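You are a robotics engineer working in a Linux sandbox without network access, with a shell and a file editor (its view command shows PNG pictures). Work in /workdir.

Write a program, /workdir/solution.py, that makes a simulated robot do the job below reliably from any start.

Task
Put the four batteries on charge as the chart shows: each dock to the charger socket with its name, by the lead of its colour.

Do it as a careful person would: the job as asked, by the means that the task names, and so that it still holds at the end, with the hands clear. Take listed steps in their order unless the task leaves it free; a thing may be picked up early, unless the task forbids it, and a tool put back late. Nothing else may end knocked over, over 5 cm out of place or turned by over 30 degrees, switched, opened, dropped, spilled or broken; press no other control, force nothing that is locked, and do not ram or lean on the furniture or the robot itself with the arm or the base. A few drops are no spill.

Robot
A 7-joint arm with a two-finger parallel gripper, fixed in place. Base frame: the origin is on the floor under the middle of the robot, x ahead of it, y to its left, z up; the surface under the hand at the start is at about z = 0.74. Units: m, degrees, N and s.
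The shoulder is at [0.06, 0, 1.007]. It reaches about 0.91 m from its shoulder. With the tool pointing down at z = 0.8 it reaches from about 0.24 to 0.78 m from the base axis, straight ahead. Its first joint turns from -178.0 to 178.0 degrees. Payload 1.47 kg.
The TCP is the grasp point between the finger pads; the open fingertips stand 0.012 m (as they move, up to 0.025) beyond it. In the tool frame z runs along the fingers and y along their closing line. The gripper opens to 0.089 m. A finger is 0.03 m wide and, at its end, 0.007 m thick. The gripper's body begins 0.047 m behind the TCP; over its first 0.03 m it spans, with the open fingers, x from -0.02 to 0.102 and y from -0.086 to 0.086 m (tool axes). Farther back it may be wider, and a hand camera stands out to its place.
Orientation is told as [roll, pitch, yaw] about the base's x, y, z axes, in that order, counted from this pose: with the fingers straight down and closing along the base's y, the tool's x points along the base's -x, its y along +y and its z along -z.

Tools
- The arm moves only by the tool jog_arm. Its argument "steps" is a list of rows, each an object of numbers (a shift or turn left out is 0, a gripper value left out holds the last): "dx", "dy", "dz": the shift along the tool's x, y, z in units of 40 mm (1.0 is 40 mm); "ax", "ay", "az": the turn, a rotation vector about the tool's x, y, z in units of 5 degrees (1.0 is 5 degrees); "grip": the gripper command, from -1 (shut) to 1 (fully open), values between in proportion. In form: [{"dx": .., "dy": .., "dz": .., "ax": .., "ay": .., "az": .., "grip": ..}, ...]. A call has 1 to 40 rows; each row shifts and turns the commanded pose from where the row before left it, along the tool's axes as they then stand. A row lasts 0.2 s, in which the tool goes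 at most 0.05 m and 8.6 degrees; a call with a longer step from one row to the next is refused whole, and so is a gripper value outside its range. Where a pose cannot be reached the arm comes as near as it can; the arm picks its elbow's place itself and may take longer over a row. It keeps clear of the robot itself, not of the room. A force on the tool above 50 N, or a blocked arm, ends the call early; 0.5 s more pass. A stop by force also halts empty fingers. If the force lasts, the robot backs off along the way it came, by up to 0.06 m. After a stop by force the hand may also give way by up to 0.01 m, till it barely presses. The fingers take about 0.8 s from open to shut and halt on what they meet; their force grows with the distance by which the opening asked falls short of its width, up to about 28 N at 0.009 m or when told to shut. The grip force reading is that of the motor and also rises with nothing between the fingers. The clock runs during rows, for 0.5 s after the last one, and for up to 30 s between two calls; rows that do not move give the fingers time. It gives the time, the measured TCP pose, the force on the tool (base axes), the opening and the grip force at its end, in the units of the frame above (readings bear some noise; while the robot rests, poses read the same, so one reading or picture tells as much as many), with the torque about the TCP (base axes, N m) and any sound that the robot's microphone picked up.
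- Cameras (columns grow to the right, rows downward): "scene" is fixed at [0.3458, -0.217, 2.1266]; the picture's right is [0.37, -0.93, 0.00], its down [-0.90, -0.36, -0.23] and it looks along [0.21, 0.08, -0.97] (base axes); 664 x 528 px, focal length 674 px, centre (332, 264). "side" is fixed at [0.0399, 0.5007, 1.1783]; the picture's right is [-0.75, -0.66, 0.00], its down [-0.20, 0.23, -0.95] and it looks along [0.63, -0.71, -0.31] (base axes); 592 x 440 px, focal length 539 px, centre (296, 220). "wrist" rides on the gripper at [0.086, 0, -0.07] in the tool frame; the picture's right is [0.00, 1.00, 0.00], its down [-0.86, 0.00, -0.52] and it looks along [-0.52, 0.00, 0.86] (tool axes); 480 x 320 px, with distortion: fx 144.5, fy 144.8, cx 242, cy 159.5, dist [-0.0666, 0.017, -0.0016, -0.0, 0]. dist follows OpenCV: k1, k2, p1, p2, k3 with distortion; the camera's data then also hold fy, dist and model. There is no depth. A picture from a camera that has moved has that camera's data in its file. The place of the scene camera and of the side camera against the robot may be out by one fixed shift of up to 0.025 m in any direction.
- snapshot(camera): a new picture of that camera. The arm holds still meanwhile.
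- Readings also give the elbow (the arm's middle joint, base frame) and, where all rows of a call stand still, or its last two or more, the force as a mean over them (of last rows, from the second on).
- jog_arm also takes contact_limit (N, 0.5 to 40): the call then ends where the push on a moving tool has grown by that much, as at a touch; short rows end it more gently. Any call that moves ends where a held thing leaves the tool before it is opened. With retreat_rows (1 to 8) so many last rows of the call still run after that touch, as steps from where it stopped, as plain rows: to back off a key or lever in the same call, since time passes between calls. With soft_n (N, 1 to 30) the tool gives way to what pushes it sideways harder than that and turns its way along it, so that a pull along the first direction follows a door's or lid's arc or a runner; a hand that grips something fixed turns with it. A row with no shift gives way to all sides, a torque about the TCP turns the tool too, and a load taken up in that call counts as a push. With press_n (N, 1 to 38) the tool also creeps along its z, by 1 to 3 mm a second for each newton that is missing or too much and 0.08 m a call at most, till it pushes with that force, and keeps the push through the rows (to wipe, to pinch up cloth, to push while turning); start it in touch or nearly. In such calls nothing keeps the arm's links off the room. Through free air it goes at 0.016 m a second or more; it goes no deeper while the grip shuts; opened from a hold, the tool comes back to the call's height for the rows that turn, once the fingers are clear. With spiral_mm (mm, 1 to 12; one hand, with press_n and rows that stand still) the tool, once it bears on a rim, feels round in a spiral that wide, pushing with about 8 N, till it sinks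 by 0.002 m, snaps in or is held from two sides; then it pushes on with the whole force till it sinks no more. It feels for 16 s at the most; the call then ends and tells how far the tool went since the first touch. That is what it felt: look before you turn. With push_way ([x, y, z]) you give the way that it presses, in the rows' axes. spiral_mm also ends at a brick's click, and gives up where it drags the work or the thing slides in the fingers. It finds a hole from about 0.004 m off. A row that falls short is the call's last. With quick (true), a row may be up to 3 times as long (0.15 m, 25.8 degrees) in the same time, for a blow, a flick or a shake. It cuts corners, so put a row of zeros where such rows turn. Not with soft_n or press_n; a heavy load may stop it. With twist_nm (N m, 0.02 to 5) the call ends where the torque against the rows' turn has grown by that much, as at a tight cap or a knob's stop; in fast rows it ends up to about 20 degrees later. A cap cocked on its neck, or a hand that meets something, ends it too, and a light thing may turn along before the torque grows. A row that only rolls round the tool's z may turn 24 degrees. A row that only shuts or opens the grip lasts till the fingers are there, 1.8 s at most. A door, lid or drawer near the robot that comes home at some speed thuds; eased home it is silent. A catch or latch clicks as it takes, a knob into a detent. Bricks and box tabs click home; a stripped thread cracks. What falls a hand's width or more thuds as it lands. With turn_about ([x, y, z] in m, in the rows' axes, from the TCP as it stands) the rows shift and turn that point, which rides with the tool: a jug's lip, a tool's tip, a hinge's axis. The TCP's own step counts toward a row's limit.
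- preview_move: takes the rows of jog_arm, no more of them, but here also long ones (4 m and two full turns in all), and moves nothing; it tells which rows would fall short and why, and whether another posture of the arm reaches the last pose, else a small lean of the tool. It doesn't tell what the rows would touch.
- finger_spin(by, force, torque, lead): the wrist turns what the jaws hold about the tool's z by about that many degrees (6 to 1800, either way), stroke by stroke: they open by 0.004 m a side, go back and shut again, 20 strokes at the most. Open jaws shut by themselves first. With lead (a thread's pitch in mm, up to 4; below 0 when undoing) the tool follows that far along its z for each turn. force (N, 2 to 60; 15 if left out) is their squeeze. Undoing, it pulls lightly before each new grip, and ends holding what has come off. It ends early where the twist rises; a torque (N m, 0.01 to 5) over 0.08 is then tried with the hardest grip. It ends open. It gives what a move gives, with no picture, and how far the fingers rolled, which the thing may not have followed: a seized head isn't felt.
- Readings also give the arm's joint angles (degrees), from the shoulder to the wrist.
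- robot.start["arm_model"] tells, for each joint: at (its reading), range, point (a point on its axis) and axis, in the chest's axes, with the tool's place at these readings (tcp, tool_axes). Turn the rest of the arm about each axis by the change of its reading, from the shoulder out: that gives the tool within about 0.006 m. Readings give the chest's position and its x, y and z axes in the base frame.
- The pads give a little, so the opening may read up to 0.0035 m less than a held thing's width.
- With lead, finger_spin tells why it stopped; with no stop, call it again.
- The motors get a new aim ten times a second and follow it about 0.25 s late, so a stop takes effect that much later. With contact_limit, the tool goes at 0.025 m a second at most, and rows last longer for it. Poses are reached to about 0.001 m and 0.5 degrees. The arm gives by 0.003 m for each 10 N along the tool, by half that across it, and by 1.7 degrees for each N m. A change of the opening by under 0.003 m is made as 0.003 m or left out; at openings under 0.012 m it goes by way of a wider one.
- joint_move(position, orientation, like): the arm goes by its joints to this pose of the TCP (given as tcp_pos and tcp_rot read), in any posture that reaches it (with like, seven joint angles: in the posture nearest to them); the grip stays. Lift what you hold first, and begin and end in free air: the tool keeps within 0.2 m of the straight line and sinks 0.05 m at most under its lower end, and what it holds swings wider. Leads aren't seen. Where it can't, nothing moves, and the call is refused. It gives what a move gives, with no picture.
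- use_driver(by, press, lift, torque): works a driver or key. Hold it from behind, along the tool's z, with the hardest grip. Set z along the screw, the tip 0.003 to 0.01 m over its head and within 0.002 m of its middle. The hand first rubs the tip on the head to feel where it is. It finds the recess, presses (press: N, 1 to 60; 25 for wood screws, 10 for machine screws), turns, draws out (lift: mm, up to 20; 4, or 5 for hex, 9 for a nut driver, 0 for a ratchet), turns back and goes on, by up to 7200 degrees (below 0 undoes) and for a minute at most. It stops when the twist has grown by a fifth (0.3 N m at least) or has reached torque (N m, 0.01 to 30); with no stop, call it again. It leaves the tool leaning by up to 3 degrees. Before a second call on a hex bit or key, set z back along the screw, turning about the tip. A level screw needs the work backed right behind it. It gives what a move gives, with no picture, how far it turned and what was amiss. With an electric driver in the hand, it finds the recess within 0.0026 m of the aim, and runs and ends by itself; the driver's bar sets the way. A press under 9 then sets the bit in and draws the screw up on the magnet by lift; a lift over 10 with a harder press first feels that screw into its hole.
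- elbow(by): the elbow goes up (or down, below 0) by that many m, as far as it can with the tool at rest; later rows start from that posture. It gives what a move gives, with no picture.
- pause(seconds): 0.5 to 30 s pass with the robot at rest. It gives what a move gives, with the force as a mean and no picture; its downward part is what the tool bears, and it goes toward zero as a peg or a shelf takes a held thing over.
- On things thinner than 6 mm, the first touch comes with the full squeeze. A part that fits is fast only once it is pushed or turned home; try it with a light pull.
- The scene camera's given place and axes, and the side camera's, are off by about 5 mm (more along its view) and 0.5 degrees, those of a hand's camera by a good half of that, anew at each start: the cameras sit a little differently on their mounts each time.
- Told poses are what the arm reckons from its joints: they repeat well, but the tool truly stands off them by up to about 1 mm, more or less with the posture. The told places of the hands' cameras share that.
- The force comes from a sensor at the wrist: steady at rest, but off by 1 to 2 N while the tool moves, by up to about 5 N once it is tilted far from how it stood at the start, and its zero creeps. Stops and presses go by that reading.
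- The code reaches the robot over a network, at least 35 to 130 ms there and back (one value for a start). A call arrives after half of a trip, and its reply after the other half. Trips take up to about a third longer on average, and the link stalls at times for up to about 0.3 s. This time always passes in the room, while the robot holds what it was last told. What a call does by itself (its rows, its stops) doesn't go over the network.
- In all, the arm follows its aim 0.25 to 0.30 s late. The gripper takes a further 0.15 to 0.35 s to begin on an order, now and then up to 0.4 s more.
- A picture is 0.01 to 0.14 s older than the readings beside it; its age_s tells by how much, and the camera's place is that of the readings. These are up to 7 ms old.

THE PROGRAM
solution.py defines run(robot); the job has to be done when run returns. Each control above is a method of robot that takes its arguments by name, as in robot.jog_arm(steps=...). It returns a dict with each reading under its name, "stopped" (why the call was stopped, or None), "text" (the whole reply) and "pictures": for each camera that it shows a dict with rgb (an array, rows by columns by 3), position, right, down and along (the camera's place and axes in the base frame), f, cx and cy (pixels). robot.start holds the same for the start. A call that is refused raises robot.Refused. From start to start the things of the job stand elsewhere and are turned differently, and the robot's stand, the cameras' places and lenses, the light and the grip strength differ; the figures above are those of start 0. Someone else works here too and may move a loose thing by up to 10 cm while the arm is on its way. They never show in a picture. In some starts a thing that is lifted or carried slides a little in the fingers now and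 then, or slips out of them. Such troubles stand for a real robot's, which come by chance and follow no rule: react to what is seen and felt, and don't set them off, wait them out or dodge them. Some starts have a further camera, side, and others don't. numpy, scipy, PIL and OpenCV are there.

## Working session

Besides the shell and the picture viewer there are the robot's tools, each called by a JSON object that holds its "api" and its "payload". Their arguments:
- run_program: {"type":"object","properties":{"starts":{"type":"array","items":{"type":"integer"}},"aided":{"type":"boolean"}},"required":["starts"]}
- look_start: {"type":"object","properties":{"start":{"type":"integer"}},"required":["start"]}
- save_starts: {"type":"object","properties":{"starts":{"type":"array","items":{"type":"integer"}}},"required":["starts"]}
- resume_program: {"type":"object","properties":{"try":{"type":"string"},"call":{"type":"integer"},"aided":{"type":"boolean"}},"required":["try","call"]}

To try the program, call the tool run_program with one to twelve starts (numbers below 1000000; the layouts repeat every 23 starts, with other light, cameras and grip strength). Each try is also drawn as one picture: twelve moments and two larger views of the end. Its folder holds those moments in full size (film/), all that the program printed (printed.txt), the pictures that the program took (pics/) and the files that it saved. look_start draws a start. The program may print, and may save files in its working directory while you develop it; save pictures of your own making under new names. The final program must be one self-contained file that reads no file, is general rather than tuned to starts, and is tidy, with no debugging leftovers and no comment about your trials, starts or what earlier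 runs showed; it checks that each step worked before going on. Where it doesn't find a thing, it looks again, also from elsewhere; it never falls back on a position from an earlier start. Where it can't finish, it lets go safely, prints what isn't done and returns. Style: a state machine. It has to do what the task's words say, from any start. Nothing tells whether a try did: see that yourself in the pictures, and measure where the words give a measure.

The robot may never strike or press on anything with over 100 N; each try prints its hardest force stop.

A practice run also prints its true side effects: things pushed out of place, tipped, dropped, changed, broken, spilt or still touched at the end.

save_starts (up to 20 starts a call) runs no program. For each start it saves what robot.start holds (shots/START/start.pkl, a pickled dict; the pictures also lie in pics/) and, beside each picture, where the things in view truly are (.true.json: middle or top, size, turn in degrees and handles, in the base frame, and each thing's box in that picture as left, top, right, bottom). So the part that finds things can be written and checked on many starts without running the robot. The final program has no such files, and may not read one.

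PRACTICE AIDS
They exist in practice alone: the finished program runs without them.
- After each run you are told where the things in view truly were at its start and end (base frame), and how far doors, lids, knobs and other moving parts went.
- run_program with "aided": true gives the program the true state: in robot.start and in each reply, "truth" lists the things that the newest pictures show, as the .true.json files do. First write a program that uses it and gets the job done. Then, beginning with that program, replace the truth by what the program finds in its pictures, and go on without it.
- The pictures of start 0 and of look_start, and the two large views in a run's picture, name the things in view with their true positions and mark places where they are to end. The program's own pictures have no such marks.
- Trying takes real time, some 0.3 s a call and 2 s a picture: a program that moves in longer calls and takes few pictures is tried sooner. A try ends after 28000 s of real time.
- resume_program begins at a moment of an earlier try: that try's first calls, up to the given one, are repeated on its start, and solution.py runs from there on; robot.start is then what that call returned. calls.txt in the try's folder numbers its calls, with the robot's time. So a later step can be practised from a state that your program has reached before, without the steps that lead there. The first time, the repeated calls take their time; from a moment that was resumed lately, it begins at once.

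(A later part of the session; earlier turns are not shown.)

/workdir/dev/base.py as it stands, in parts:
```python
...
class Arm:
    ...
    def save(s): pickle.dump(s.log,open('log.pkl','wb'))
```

```bash
cd /workdir; ls runs/003_start0 runs/003_start0/pics; head -30 runs/003_start0/printed.txt; cat runs/003_start0/calls.txt | head -20; cat > dev/sheet.py <<'E'
import pickle,sys,cv2,numpy as np
L=pickle.load(open(sys.argv[1]+'/log.pkl','rb'))
idx=[int(i) for i in sys.argv[2].split(',')] if len(sys.argv)>2 and sys.argv[2]!='all' else [i for i,l in enumerate(L) if l['cam']=='wrist']
sc=float(sys.argv[3]) if len(sys.argv)>3 else 1.0
nc=int(sys.argv[4]) if len(sys.argv)>4 else 3
crop=[int(v) for v in sys.argv[5].split(',')] if len(sys.argv)>5 else None
ims=[]
for i in idx:
    im=L[i]['pic']['rgb']
    if crop: im=im[crop[1]:crop[3],crop[0]:crop[2]]
    im=cv2.resize(im,None,fx=sc,fy=sc,interpolation=cv2.INTER_CUBIC)
    cv2.putText(im,f"{i} {L[i].get('tag','')}",(5,18),0,0.55,(255,255,255),2); ims.append(im)
H=max(i.shape[0] for i in ims); W=max(i.shape[1] for i in ims)
out=np.zeros((H*((len(ims)+nc-1)//nc),W*nc,3),np.uint8)
for k,im in enumerate(ims): out[k//nc*H:k//nc*H+im.shape[0],k%nc*W:k%nc*W+im.shape[1]]=im
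cv2.imwrite('/workdir/tmp/sheet.png',out[...,::-1])
E
python3 dev/sheet.py runs/003_start0 0,3,4,5,6,7,8,9,14,16 1.6 2
```

```text
runs/003_start0:
calls.txt
film
film.png
log.pkl
pics
printed.txt
solution.py

runs/003_start0/pics:
000_scene.json
000_scene.png
000_side.json
000_side.png
000_wrist.json
000_wrist.png
003_wrist.json
003_wrist.png
004_scene.json
004_scene.png
005_side.json
005_side.png
007_wrist.json
007_wrist.png
009_wrist.json
009_wrist.png
012_wrist.json
012_wrist.png
014_wrist.json
014_wrist.png
016_wrist.json
016_wrist.png
019_wrist.json
019_wrist.png
021_wrist.json
021_wrist.png
022_side.json
022_side.png
024_wrist.json
024_wrist.png
027_wrist.json
027_wrist.png
029_wrist.json
029_wrist.png
031_wrist.json
031_wrist.png
033_wrist.json
033_wrist.png
036_wrist.json
036_wrist.png
037_side.json
037_side.png
go [0.4  0.   1.05] -> [0.3997, -0.0003, 1.0494] [0.0, 0.2, 0.0] F [0.1, 0.2, -0.1] T [-0.03, 0.01, 0.0] w 0.0888 0.1 [78.1, -55.4, -49.6, 125.7, -38.9, 96.0, -140.3] t 1.0 None []
time: 1.0
tcp_pos: [0.3997, -0.0003, 1.0494]
tcp_rot: [0.0, 0.2, 0.0]
contact_force: [0.1, 0.2, -0.1]
torque: [-0.03, 0.01, 0.0]
width: 0.0888
finger_force: 0.1
joint angles: [78.1, -55.4, -49.6, 125.7, -38.9, 96.0, -140.3]
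elbow: [0.054, -0.2249, 1.2009]
joints allow a turn about the tool's z of: [360.0, -70.0]
chest position: [-0.0001, 0.0, 1.007]
chest axes: [[1.0, 0.0, 0.0], [0.0, 1.0, 0.0], [0.0, 0.0, 1.0]]
time: 4.1
tcp_pos: [0.4499, -0.0502, 0.999]
tcp_rot: [-0.1, 15.0, -179.9]
contact_force: [-0.1, -0.5, -0.7]
torque: [0.08, -0.05, 0.03]
width: 0.0888
finger_force: 0.1
joint angles: [-40.3, -30.9, 28.0, 141.1, 22.0, 53.7, -25.2]
elbow: [-0.008, 0.09, 1.2819]
chest position: [-0.0001, 0.0, 1.007]
chest axes: [[1.0, 0.0, 0.0], [0.0, 1.0, 0.0], [0.0, 0.0, 1.0]]
taken dict_keys(['stopped', 'text', 'taken', 'truth', 'pictures'])
go [ 0.5  -0.05  0.92] -> [0.4996, -0.0494, 0.9214] [-0.2, 15.0, -180.0] F [0.1, -0.2, -0.6] T [0.05, -0.01, 0.02] w 0.0888 0.0 [-43.0, -13.4, 35.7, 141.2, 16.8, 35.9, -19.5] t 5.9 None []
go [ 0.55 -0.05  0.85] -> [0.5504, -0.0515, 0.8496] [0.3, 45.0, 180.0] F [0.2, -1.4, -1.5] T [0.18, -0.15, 0.17] w 0.0888 0.0 [-73.6, 39.0, 79.4, 149.7, 45.7, -41.1, -65.3] t 8.7 None []
go [ 0.62 -0.05  0.83] -> [0.62, -0.0495, 0.8298] [0.0, 60.0, 180.0] F [0.0, -1.9, -1.7] T [0.19, -0.22, 0.29] w 0.0888 0.0 [-62.6, 61.5, 65.3, 140.3, 17.2, -58.2, -62.6] t 10.3 None []
go [ 0.66 -0.05  0.83] -> [0.6605, -0.0503, 0.8298] [1.0, 75.1, -179.0] F [-0.1, -2.4, -1.5] T [0.15, -0.24, 0.4] w 0.0888 0.1 [-59.2, 76.5, 59.5, 131.0, -6.6, -66.4, -61.8] t 12.0 None []
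go [0.66 0.12 0.83] -> [0.6595, 0.1204, 0.831] [0.1, 69.8, -180.0] F [0.1, -2.3, -1.9] T [0.17, -0.27, 0.37] w 0.0888 0.1 [-32.3, 79.8, 66.5, 122.2, 14.1, -80.4, -66.6] t 14.0 None []
1 1.0 s jog_arm
2 4.1 s joint_move
3 4.1 s snapshot
4 4.2 s snapshot
5 4.3 s snapshot
6 5.9 s jog_arm
7 5.9 s snapshot
8 8.7 s jog_arm
9 8.8 s snapshot
10 10.3 s jog_arm
11 10.4 s snapshot
12 12.0 s jog_arm
13 12.0 s snapshot
14 14.0 s jog_arm
15 14.1 s snapshot
16 16.8 s jog_arm
17 16.9 s snapshot
18 19.5 s jog_arm
19 19.5 s snapshot
20 19.6 s snapshot
```

View /workdir/tmp/sheet.png

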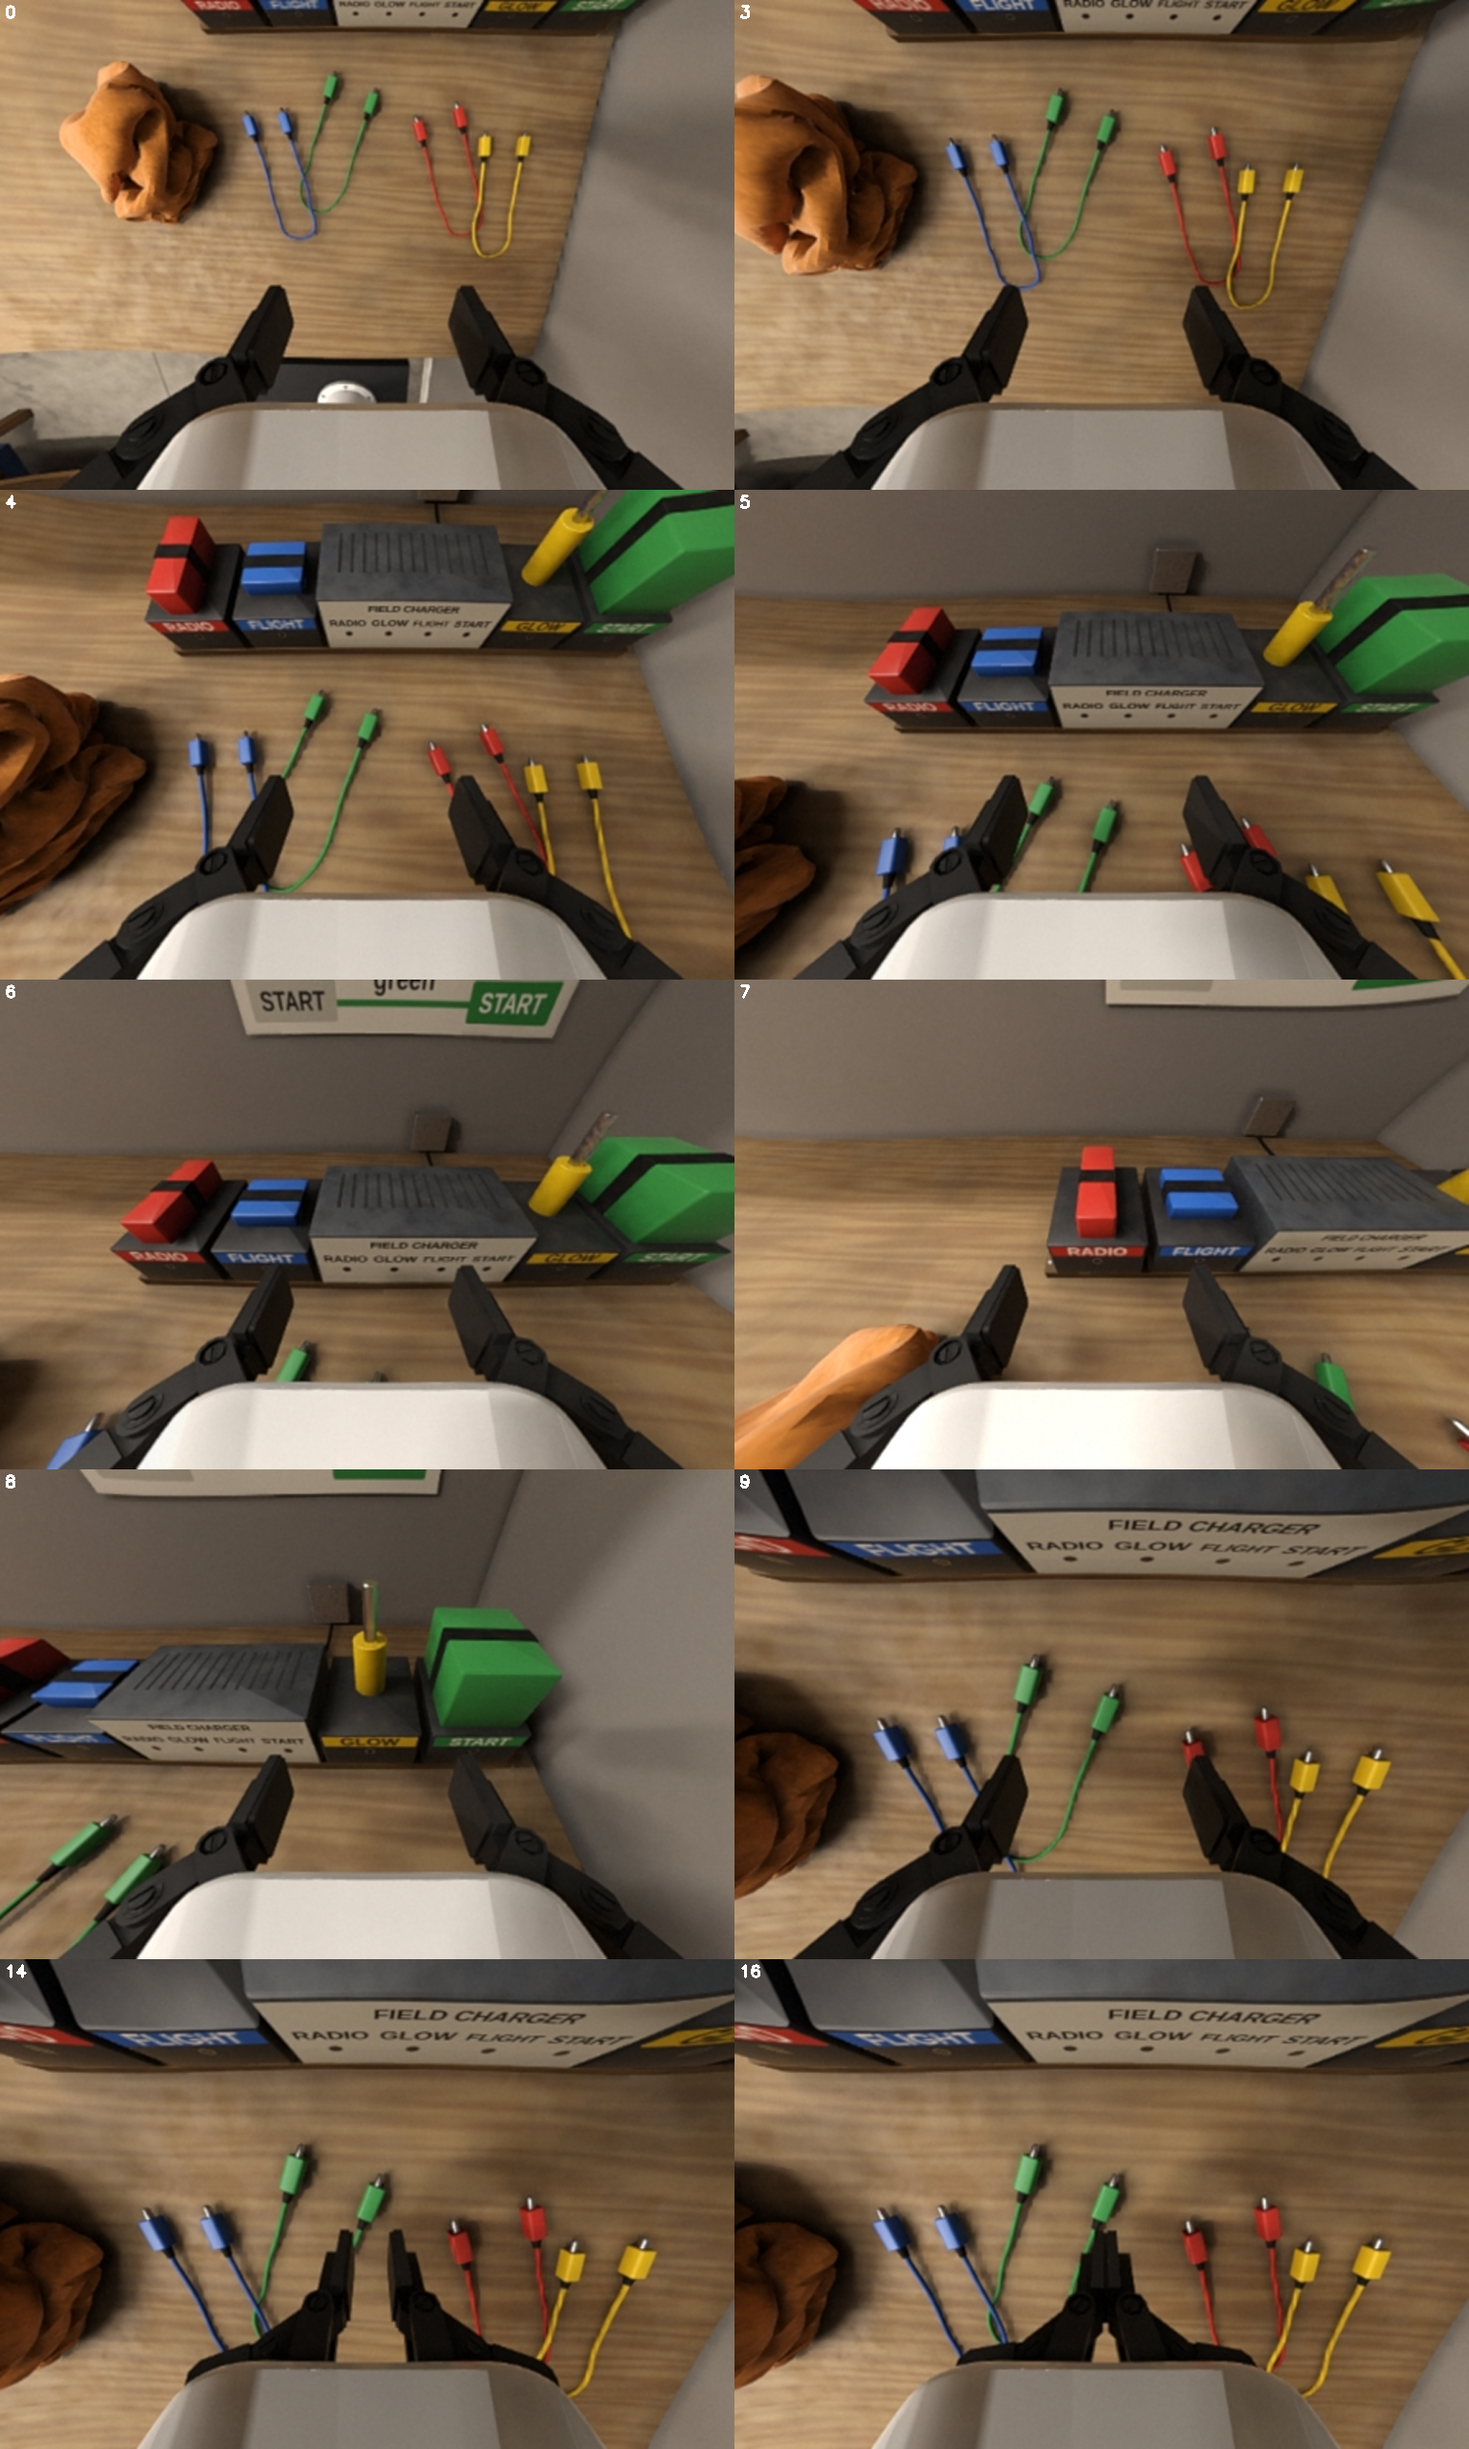

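```bash
cd /workdir; python3 dev/sheet.py runs/003_start0 2,10,17 1.7 2
```

```text
(no output)
```

View /workdir/tmp/sheet.png

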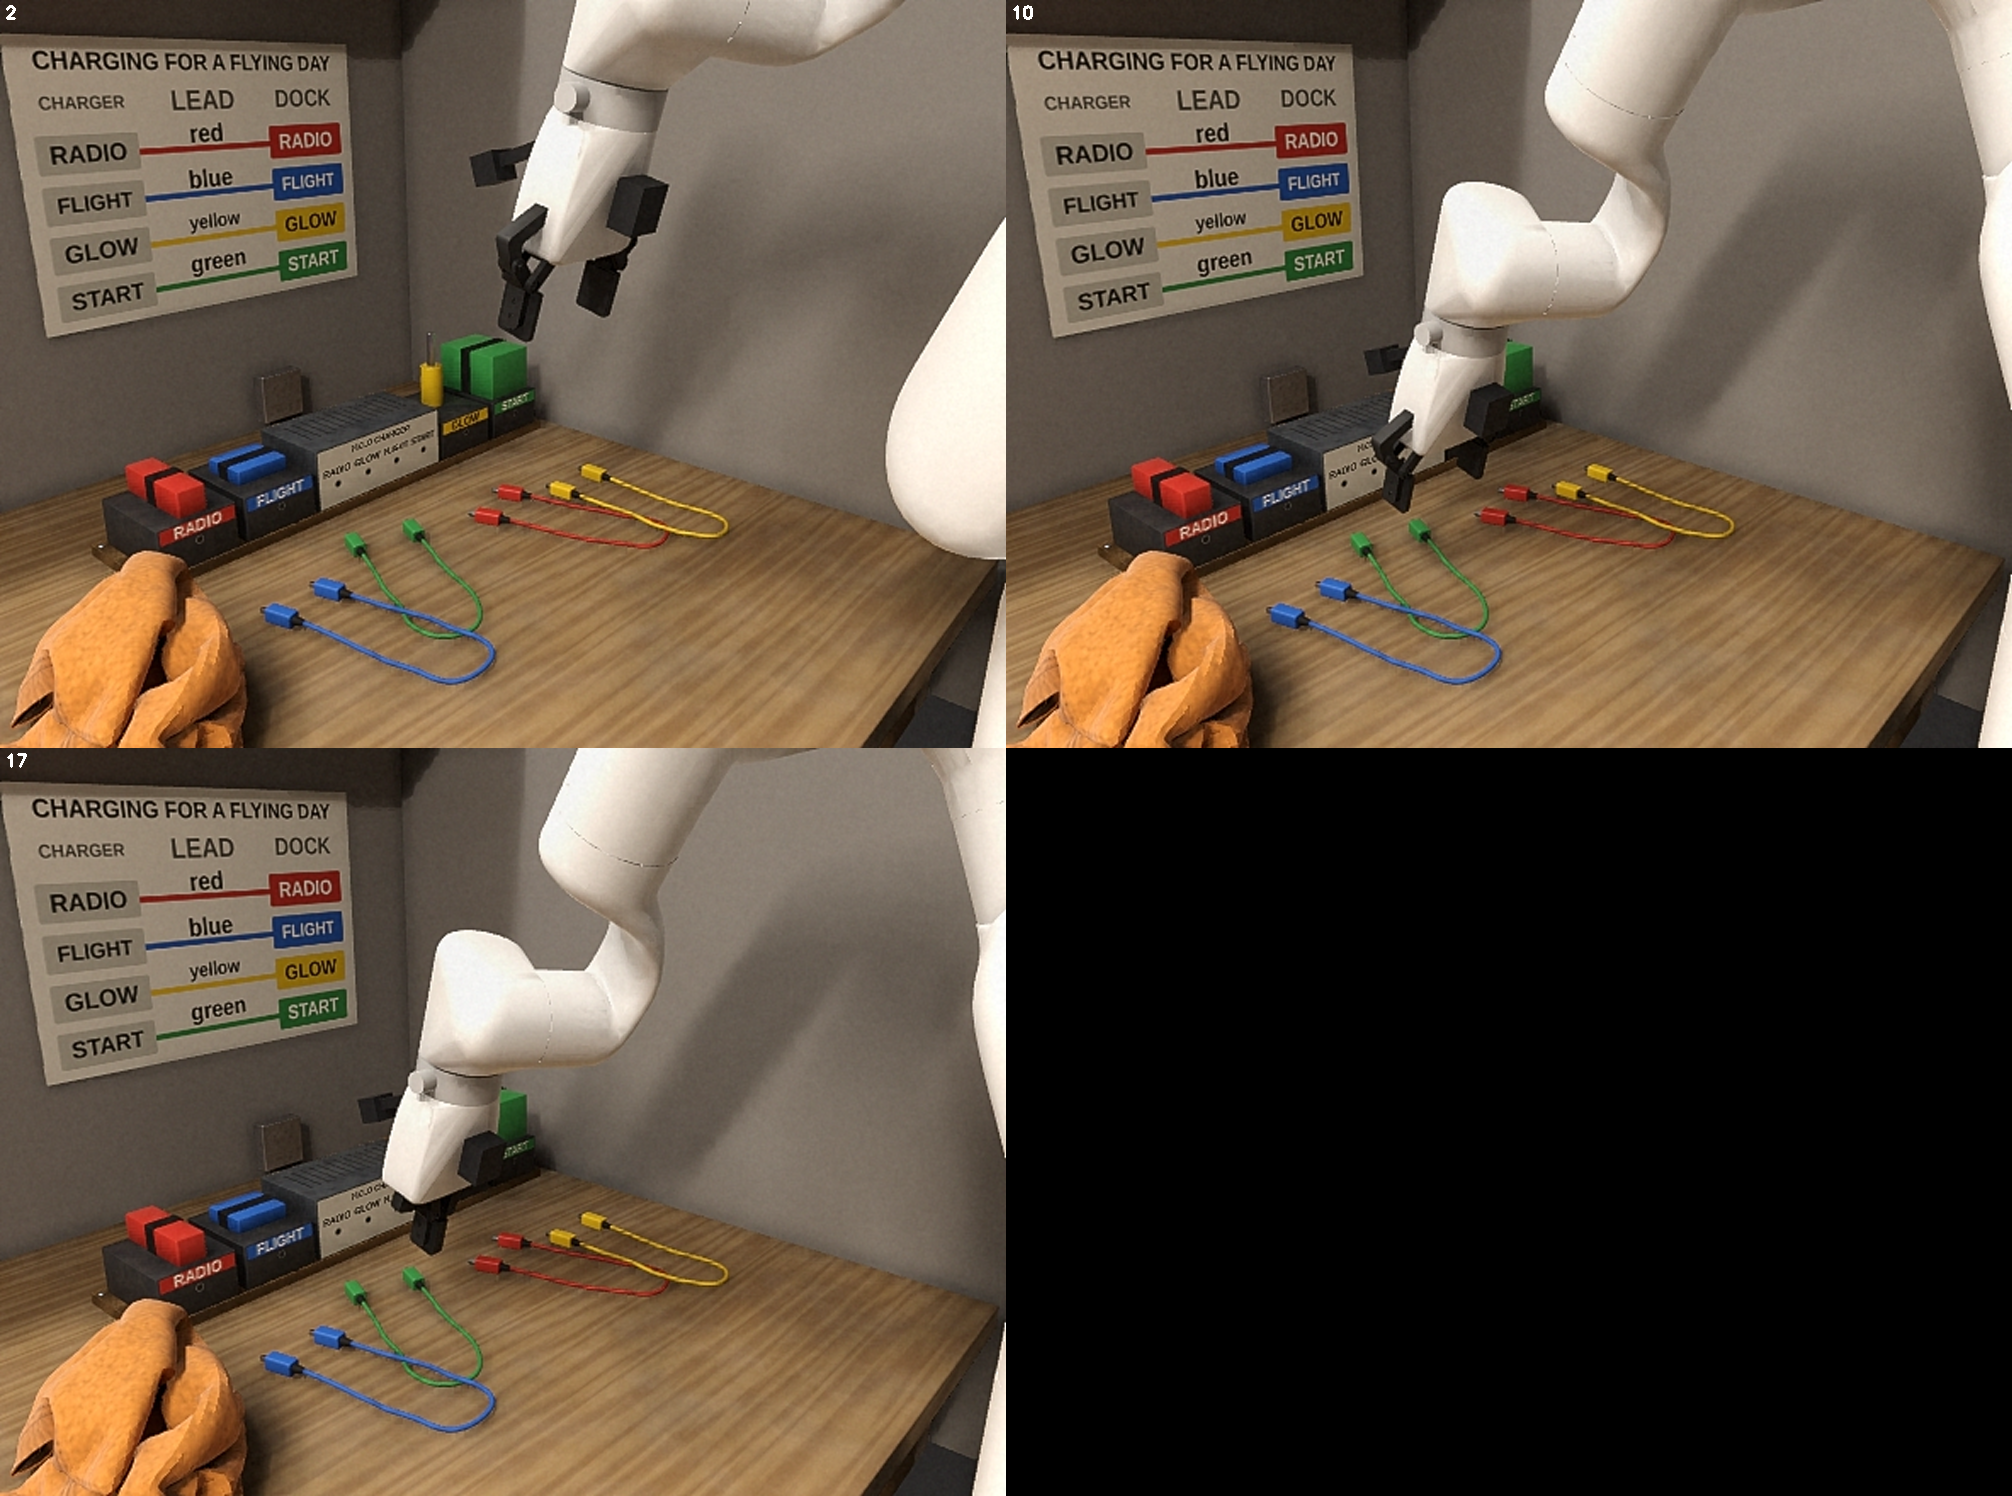

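```bash
cd /workdir; cat > dev/cam.py <<'E'
import numpy as np, cv2, pickle
from scipy.spatial.transform import Rotation as Ro
def axes(p): return np.array([p['right'],p['down'],p['along']]).T
def proj(p,X,corr=None):
    C=np.array(p['position']); A=axes(p)
    u,_,vt=np.linalg.svd(A); A=u@vt
    if corr is not None:
        C=C+A@corr[:3]; A=A@Ro.from_rotvec(corr[3:6]).as_matrix()
    d=(X-C)@A
    x=d[...,0]/d[...,2]; y=d[...,1]/d[...,2]
    if 'dist' in p:
        k1,k2,p1,p2,k3=p['dist']; r=x*x+y*y; g=1+r*(k1+r*(k2+r*k3))
        x,y=x*g+2*p1*x*y+p2*(r+2*x*x),y*g+p1*(r+2*y*y)+2*p2*x*y
    return np.stack([p['cx']+p['f']*x,p['cy']+p.get('fy',p['f'])*y],-1)
def rect(p,X,corr=None):
    uv=proj(p,X,corr).astype(np.float32)
    return cv2.remap(p['rgb'],uv[...,0],uv[...,1],cv2.INTER_CUBIC)
E
cat > tmp/r1.py <<'E'
import sys; sys.path.insert(0,'dev')
from cam import *
L=pickle.load(open('runs/003_start0/log.pkl','rb'))
ims=[]
for i in [3,4,5,6,7,8,9]:
    zs=np.arange(0.84,0.73,-0.0004); ys=np.arange(0.25,-0.40,-0.0004)
    X=np.stack(np.broadcast_arrays(0.735,ys[None,:],zs[:,None]),-1)
    ims.append(np.clip(rect(L[i]['pic'],X)*1.5,0,255).astype(np.uint8))
cv2.imwrite('tmp/sheet.png',np.vstack(ims)[...,::-1])
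E
python3 tmp/r1.py
```

```text
(no output)
```

View /workdir/tmp/sheet.png

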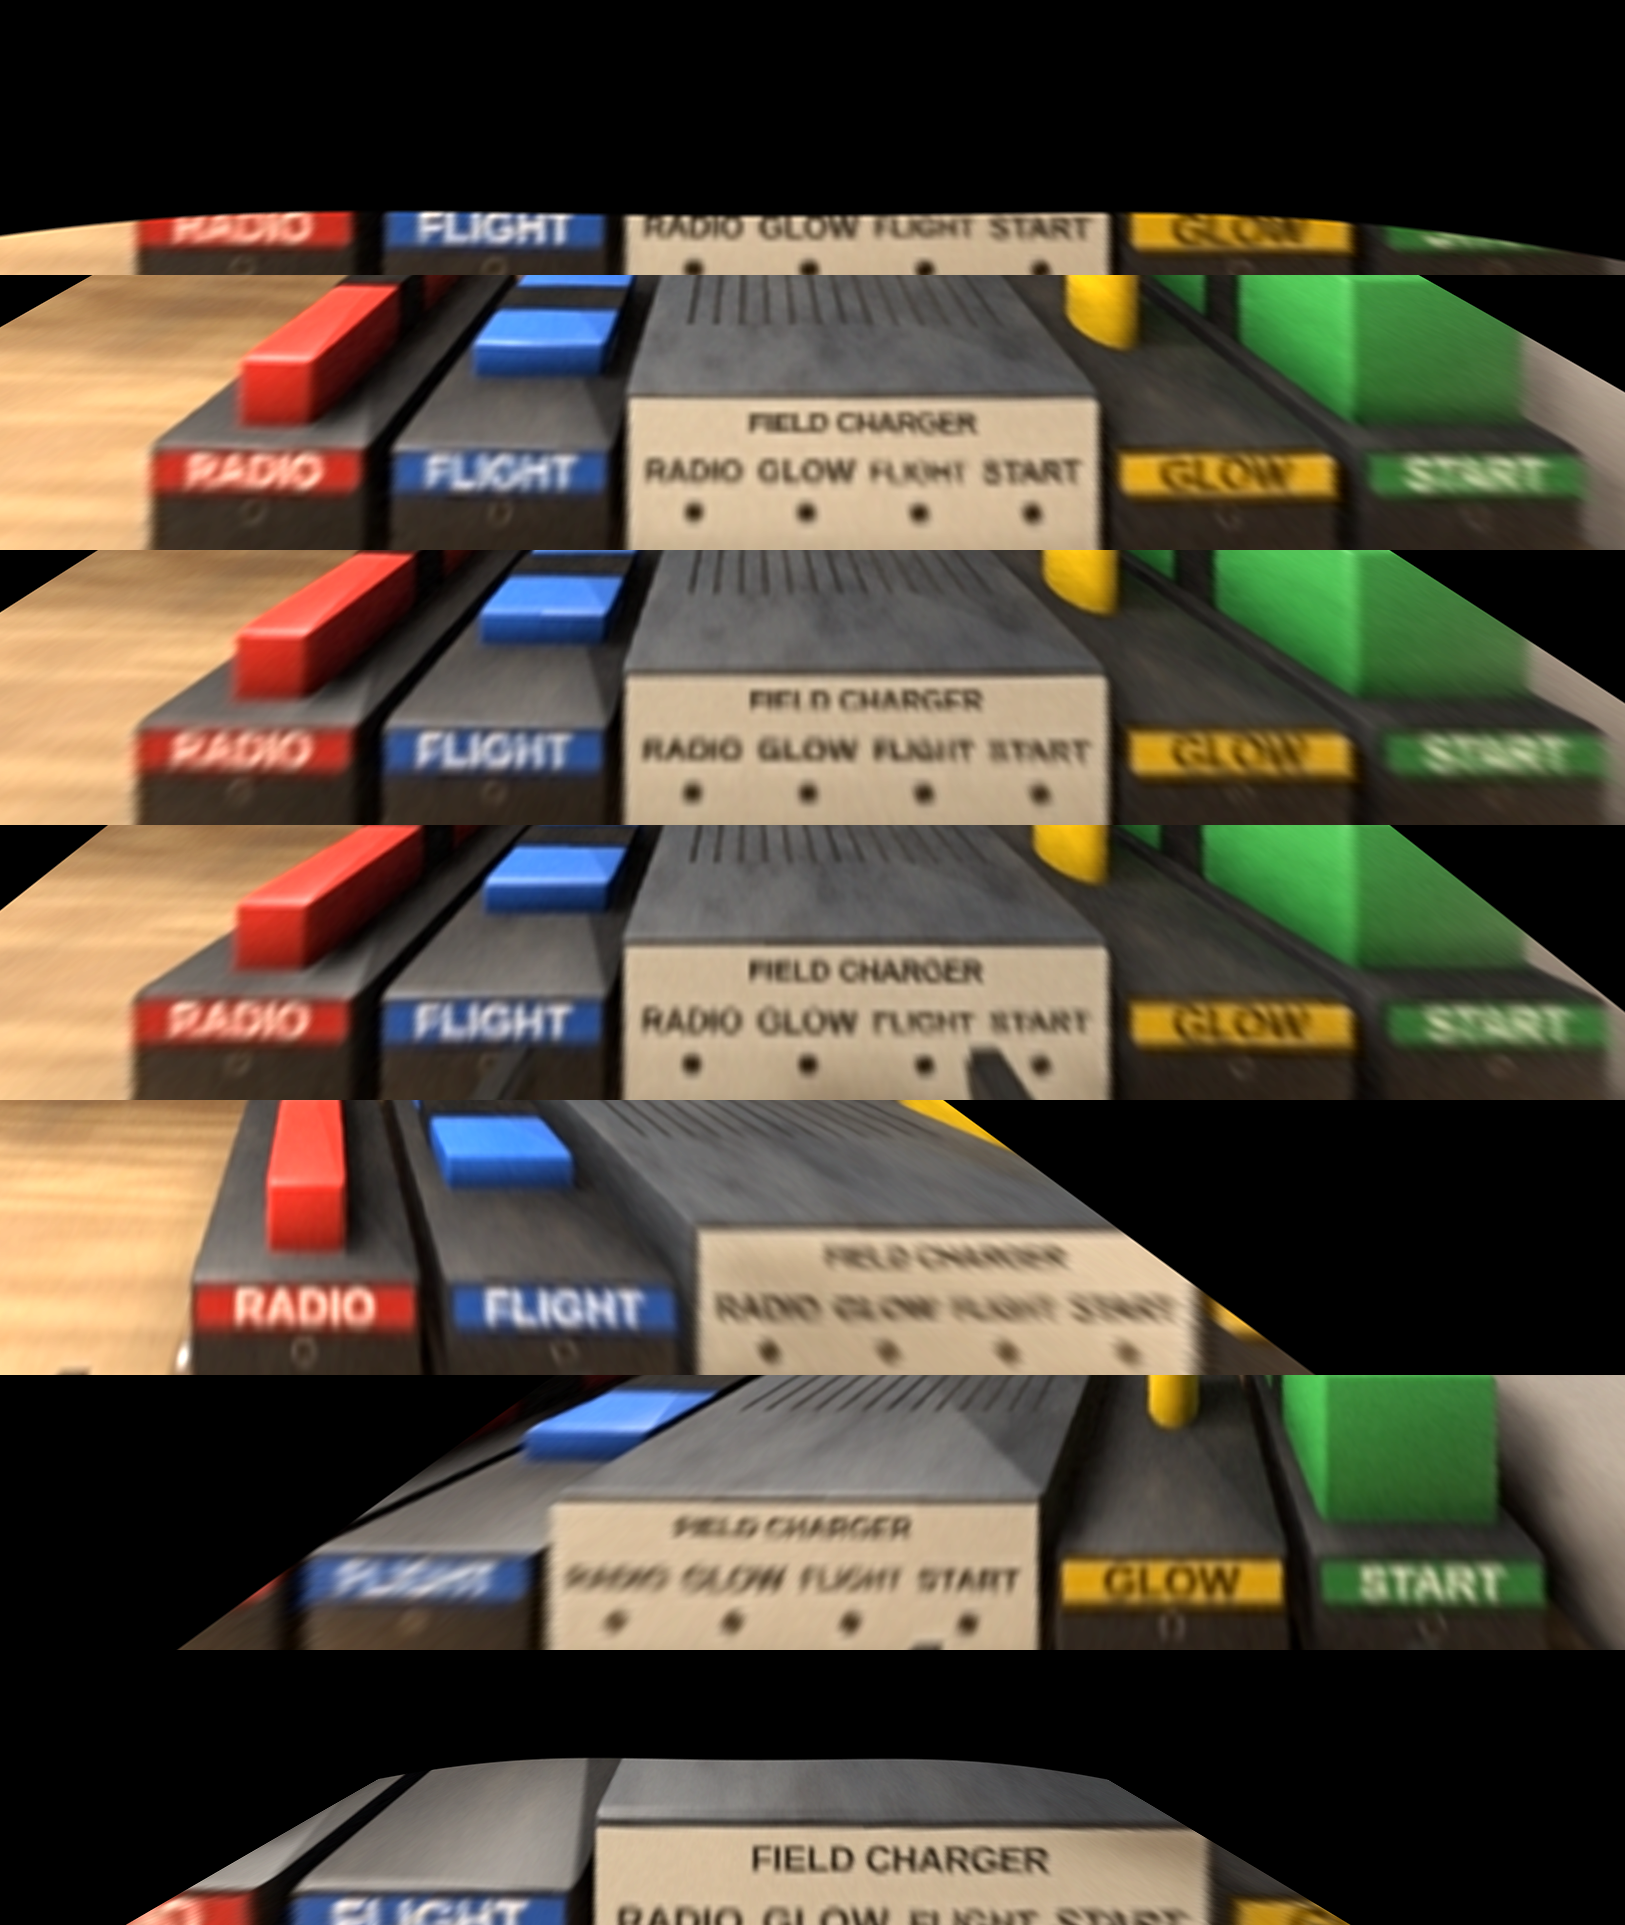

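```bash
cd /workdir; cat > tmp/r2.py <<'E'
import sys; sys.path.insert(0,'dev')
from cam import *
from scipy.optimize import least_squares
np.set_printoptions(precision=4,suppress=True,linewidth=200)
L=pickle.load(open('runs/003_start0/log.pkl','rb'))
obs={3:dict(r=(243,268),b=(494,268),c1=(693,268),c2=(808,268),c3=(925,268),c4=(1040,268)),
4:dict(r=(253,511),b=(500,512),c1=(693,512),c2=(806,512),c3=(919,513),c4=(1032,513),y=(1229,516),g=(1475,516),tl=(628,397),tr=(1098,400)),
5:dict(r=(241,791),b=(494,792),c1=(692,793),c2=(808,793),c3=(924,793),c4=(1040,794),y=(1241,797),g=(1497,796),tl=(626,674),tr=(1107,677)),
6:dict(r=(238,1063),c1=(691,1064),c2=(808,1064),c3=(925,1065),c4=(1041,1065),y=(1242,1068),g=(1499,1067),tl=(625,946),tr=(1108,948)),
7:dict(r=(304,1353),b=(565,1353),c1=(769,1352),c2=(888,1352),c3=(1008,1352),c4=(1128,1353),tl=(698,1227)),
8:dict(c1=(616,1621),c2=(732,1622),c3=(850,1622),c4=(967,1623),y=(1172,1626),g=(1433,1626),b=(413,1622),tl=(550,1501),tr=(1038,1501)),
9:dict(tl=(597,1825))}
names=['r','b','c1','c2','c3','c4','y','g','tl','tr']
O=[]
for v,d in obs.items():
    for n,(c,r) in d.items():
        X=np.array([0.735,0.25-c*0.0004,0.84-(r-275*(v-3))*0.0004])
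        O.append((v,names.index(n),proj(L[v]['pic'],X),X))
x0=np.concatenate([np.zeros(6)]+[[o[3] for o in O if o[1]==k][0] for k in range(10)])
def f(x):
    P=x[6:].reshape(-1,3)
    return np.concatenate([(proj(L[v]['pic'],P[k],x[:6])-uv)/0.3 for v,k,uv,_ in O]+[x[:3]/0.003,x[3:6]/0.005])
s=least_squares(f,x0,x_scale=0.001)
print(s.x[:6],np.sqrt(np.mean(s.fun**2))); print(s.x[6:].reshape(-1,3))
print(np.sqrt(np.diag(np.linalg.inv(s.jac.T@s.jac)))[:18])
np.save('tmp/corr0.npy',s.x[:6])
P=s.x[6:].reshape(-1,3)
print(np.diff(P[:8,1]))
ims=[]
for i in [4,6,7,8,9]:
    zs=np.arange(0.90,0.73,-0.0004); ys=np.arange(0.25,-0.40,-0.0004)
    X=np.stack(np.broadcast_arrays(P[2:6,0].mean(),ys[None,:],zs[:,None]),-1)
    ims.append(np.clip(rect(L[i]['pic'],X,s.x[:6])*1.5,0,255).astype(np.uint8))
cv2.imwrite('tmp/sheet.png',np.vstack(ims)[...,::-1])
E
python3 tmp/r2.py
```

```text
[-0.0003  0.     -0.0052  0.0032  0.0001 -0.002 ] 0.5466482879034444
[[ 0.7154  0.1275  0.7739]
 [ 0.7155  0.0395  0.774 ]
 [ 0.7155 -0.0295  0.7743]
 [ 0.7153 -0.0696  0.7746]
 [ 0.7152 -0.1098  0.7748]
 [ 0.7151 -0.1496  0.7749]
 [ 0.7154 -0.2189  0.7737]
 [ 0.7155 -0.307   0.774 ]
 [ 0.7157 -0.0067  0.8149]
 [ 0.7157 -0.1731  0.8146]]
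[0.003  0.0004 0.0002 0.0014 0.0007 0.0004 0.0005 0.003  0.0006 0.0005 0.003  0.0005 0.0005 0.003  0.0005 0.0004 0.003  0.0005]
[-0.088  -0.069  -0.0401 -0.0402 -0.0398 -0.0693 -0.0881]
```

View /workdir/tmp/sheet.png

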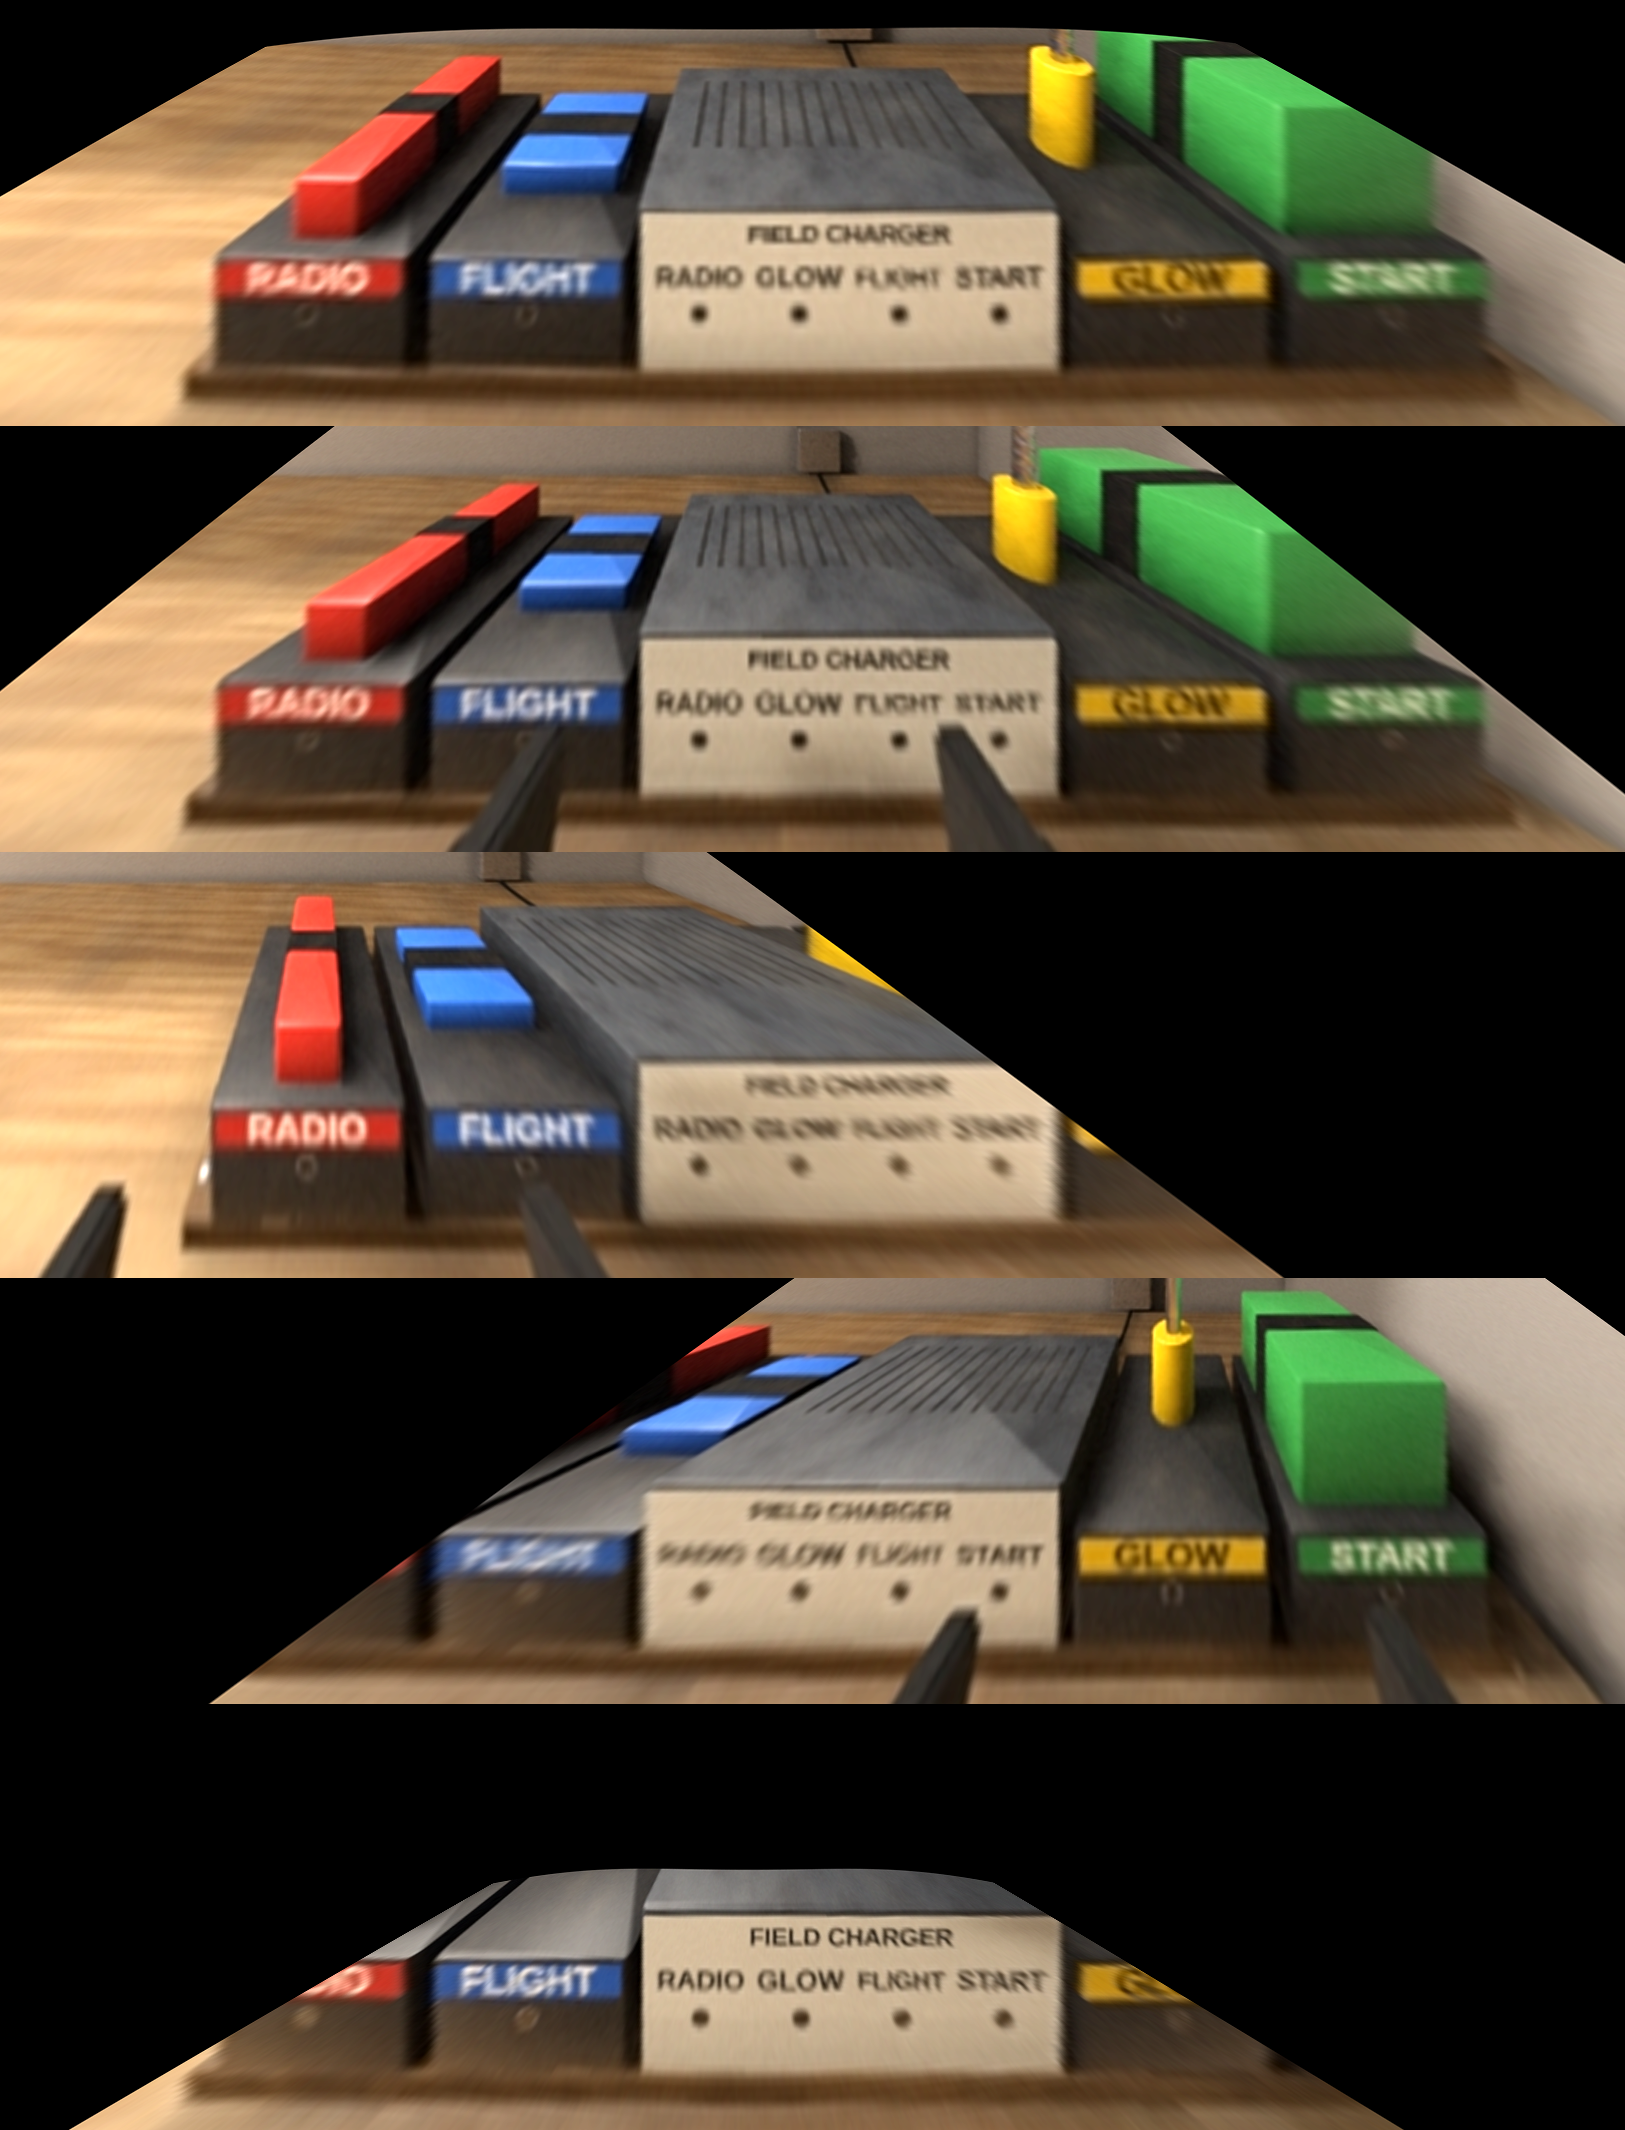

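```bash
cd /workdir; cat > tmp/r3.py <<'E'
import sys; sys.path.insert(0,'dev')
from cam import *
L=pickle.load(open('runs/003_start0/log.pkl','rb'))
corr=np.load('tmp/corr0.npy')
rowsim=[]
T=[t for t in L[0]['truth'] if 'plug' in t['name']] if isinstance(L[0]['truth'],list) else None
for i in [14,4]:
  ims=[]
  for t in T:
    h=np.radians(t['yaw']+90); a=np.array([np.cos(h),np.sin(h),0]); b=np.array([-a[1],a[0],0])
    u=np.arange(0.03,-0.03,-0.0002); v=np.arange(0.02,-0.02,-0.0002)
    c=np.array(t['centre']); c[2]=0.753
    X=c+u[:,None,None]*a+v[None,:,None]*b
    im=rect(L[i]['pic'],X,corr)
    for k in range(0,300,50): cv2.line(im,(0,k),(20,k),(255,255,255))
    cv2.line(im,(100,0),(100,20),(255,255,255))
    ims.append(im)
  rowsim.append(np.hstack(ims))
ims=[]
for i in [5,6,7]:
    zs=np.arange(0.92,0.73,-0.0005); xs=np.arange(0.68,0.88,0.0005)
    for y in [-0.219,-0.307+0.036]:
        X=np.stack(np.broadcast_arrays(xs[None,:],y,zs[:,None]),-1)
        im=rect(L[i]['pic'],X,corr)
        for k in range(0,400,40): cv2.line(im,(0,k),(20,k),(255,255,255)); cv2.line(im,(k,0),(k,20),(255,255,255))
        ims.append(im)
rowsim.append(np.hstack(ims[:4]))
cv2.imwrite('tmp/sheet.png',np.vstack(rowsim)[...,::-1])
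E
python3 tmp/r3.py
```

```text
(no output)
```

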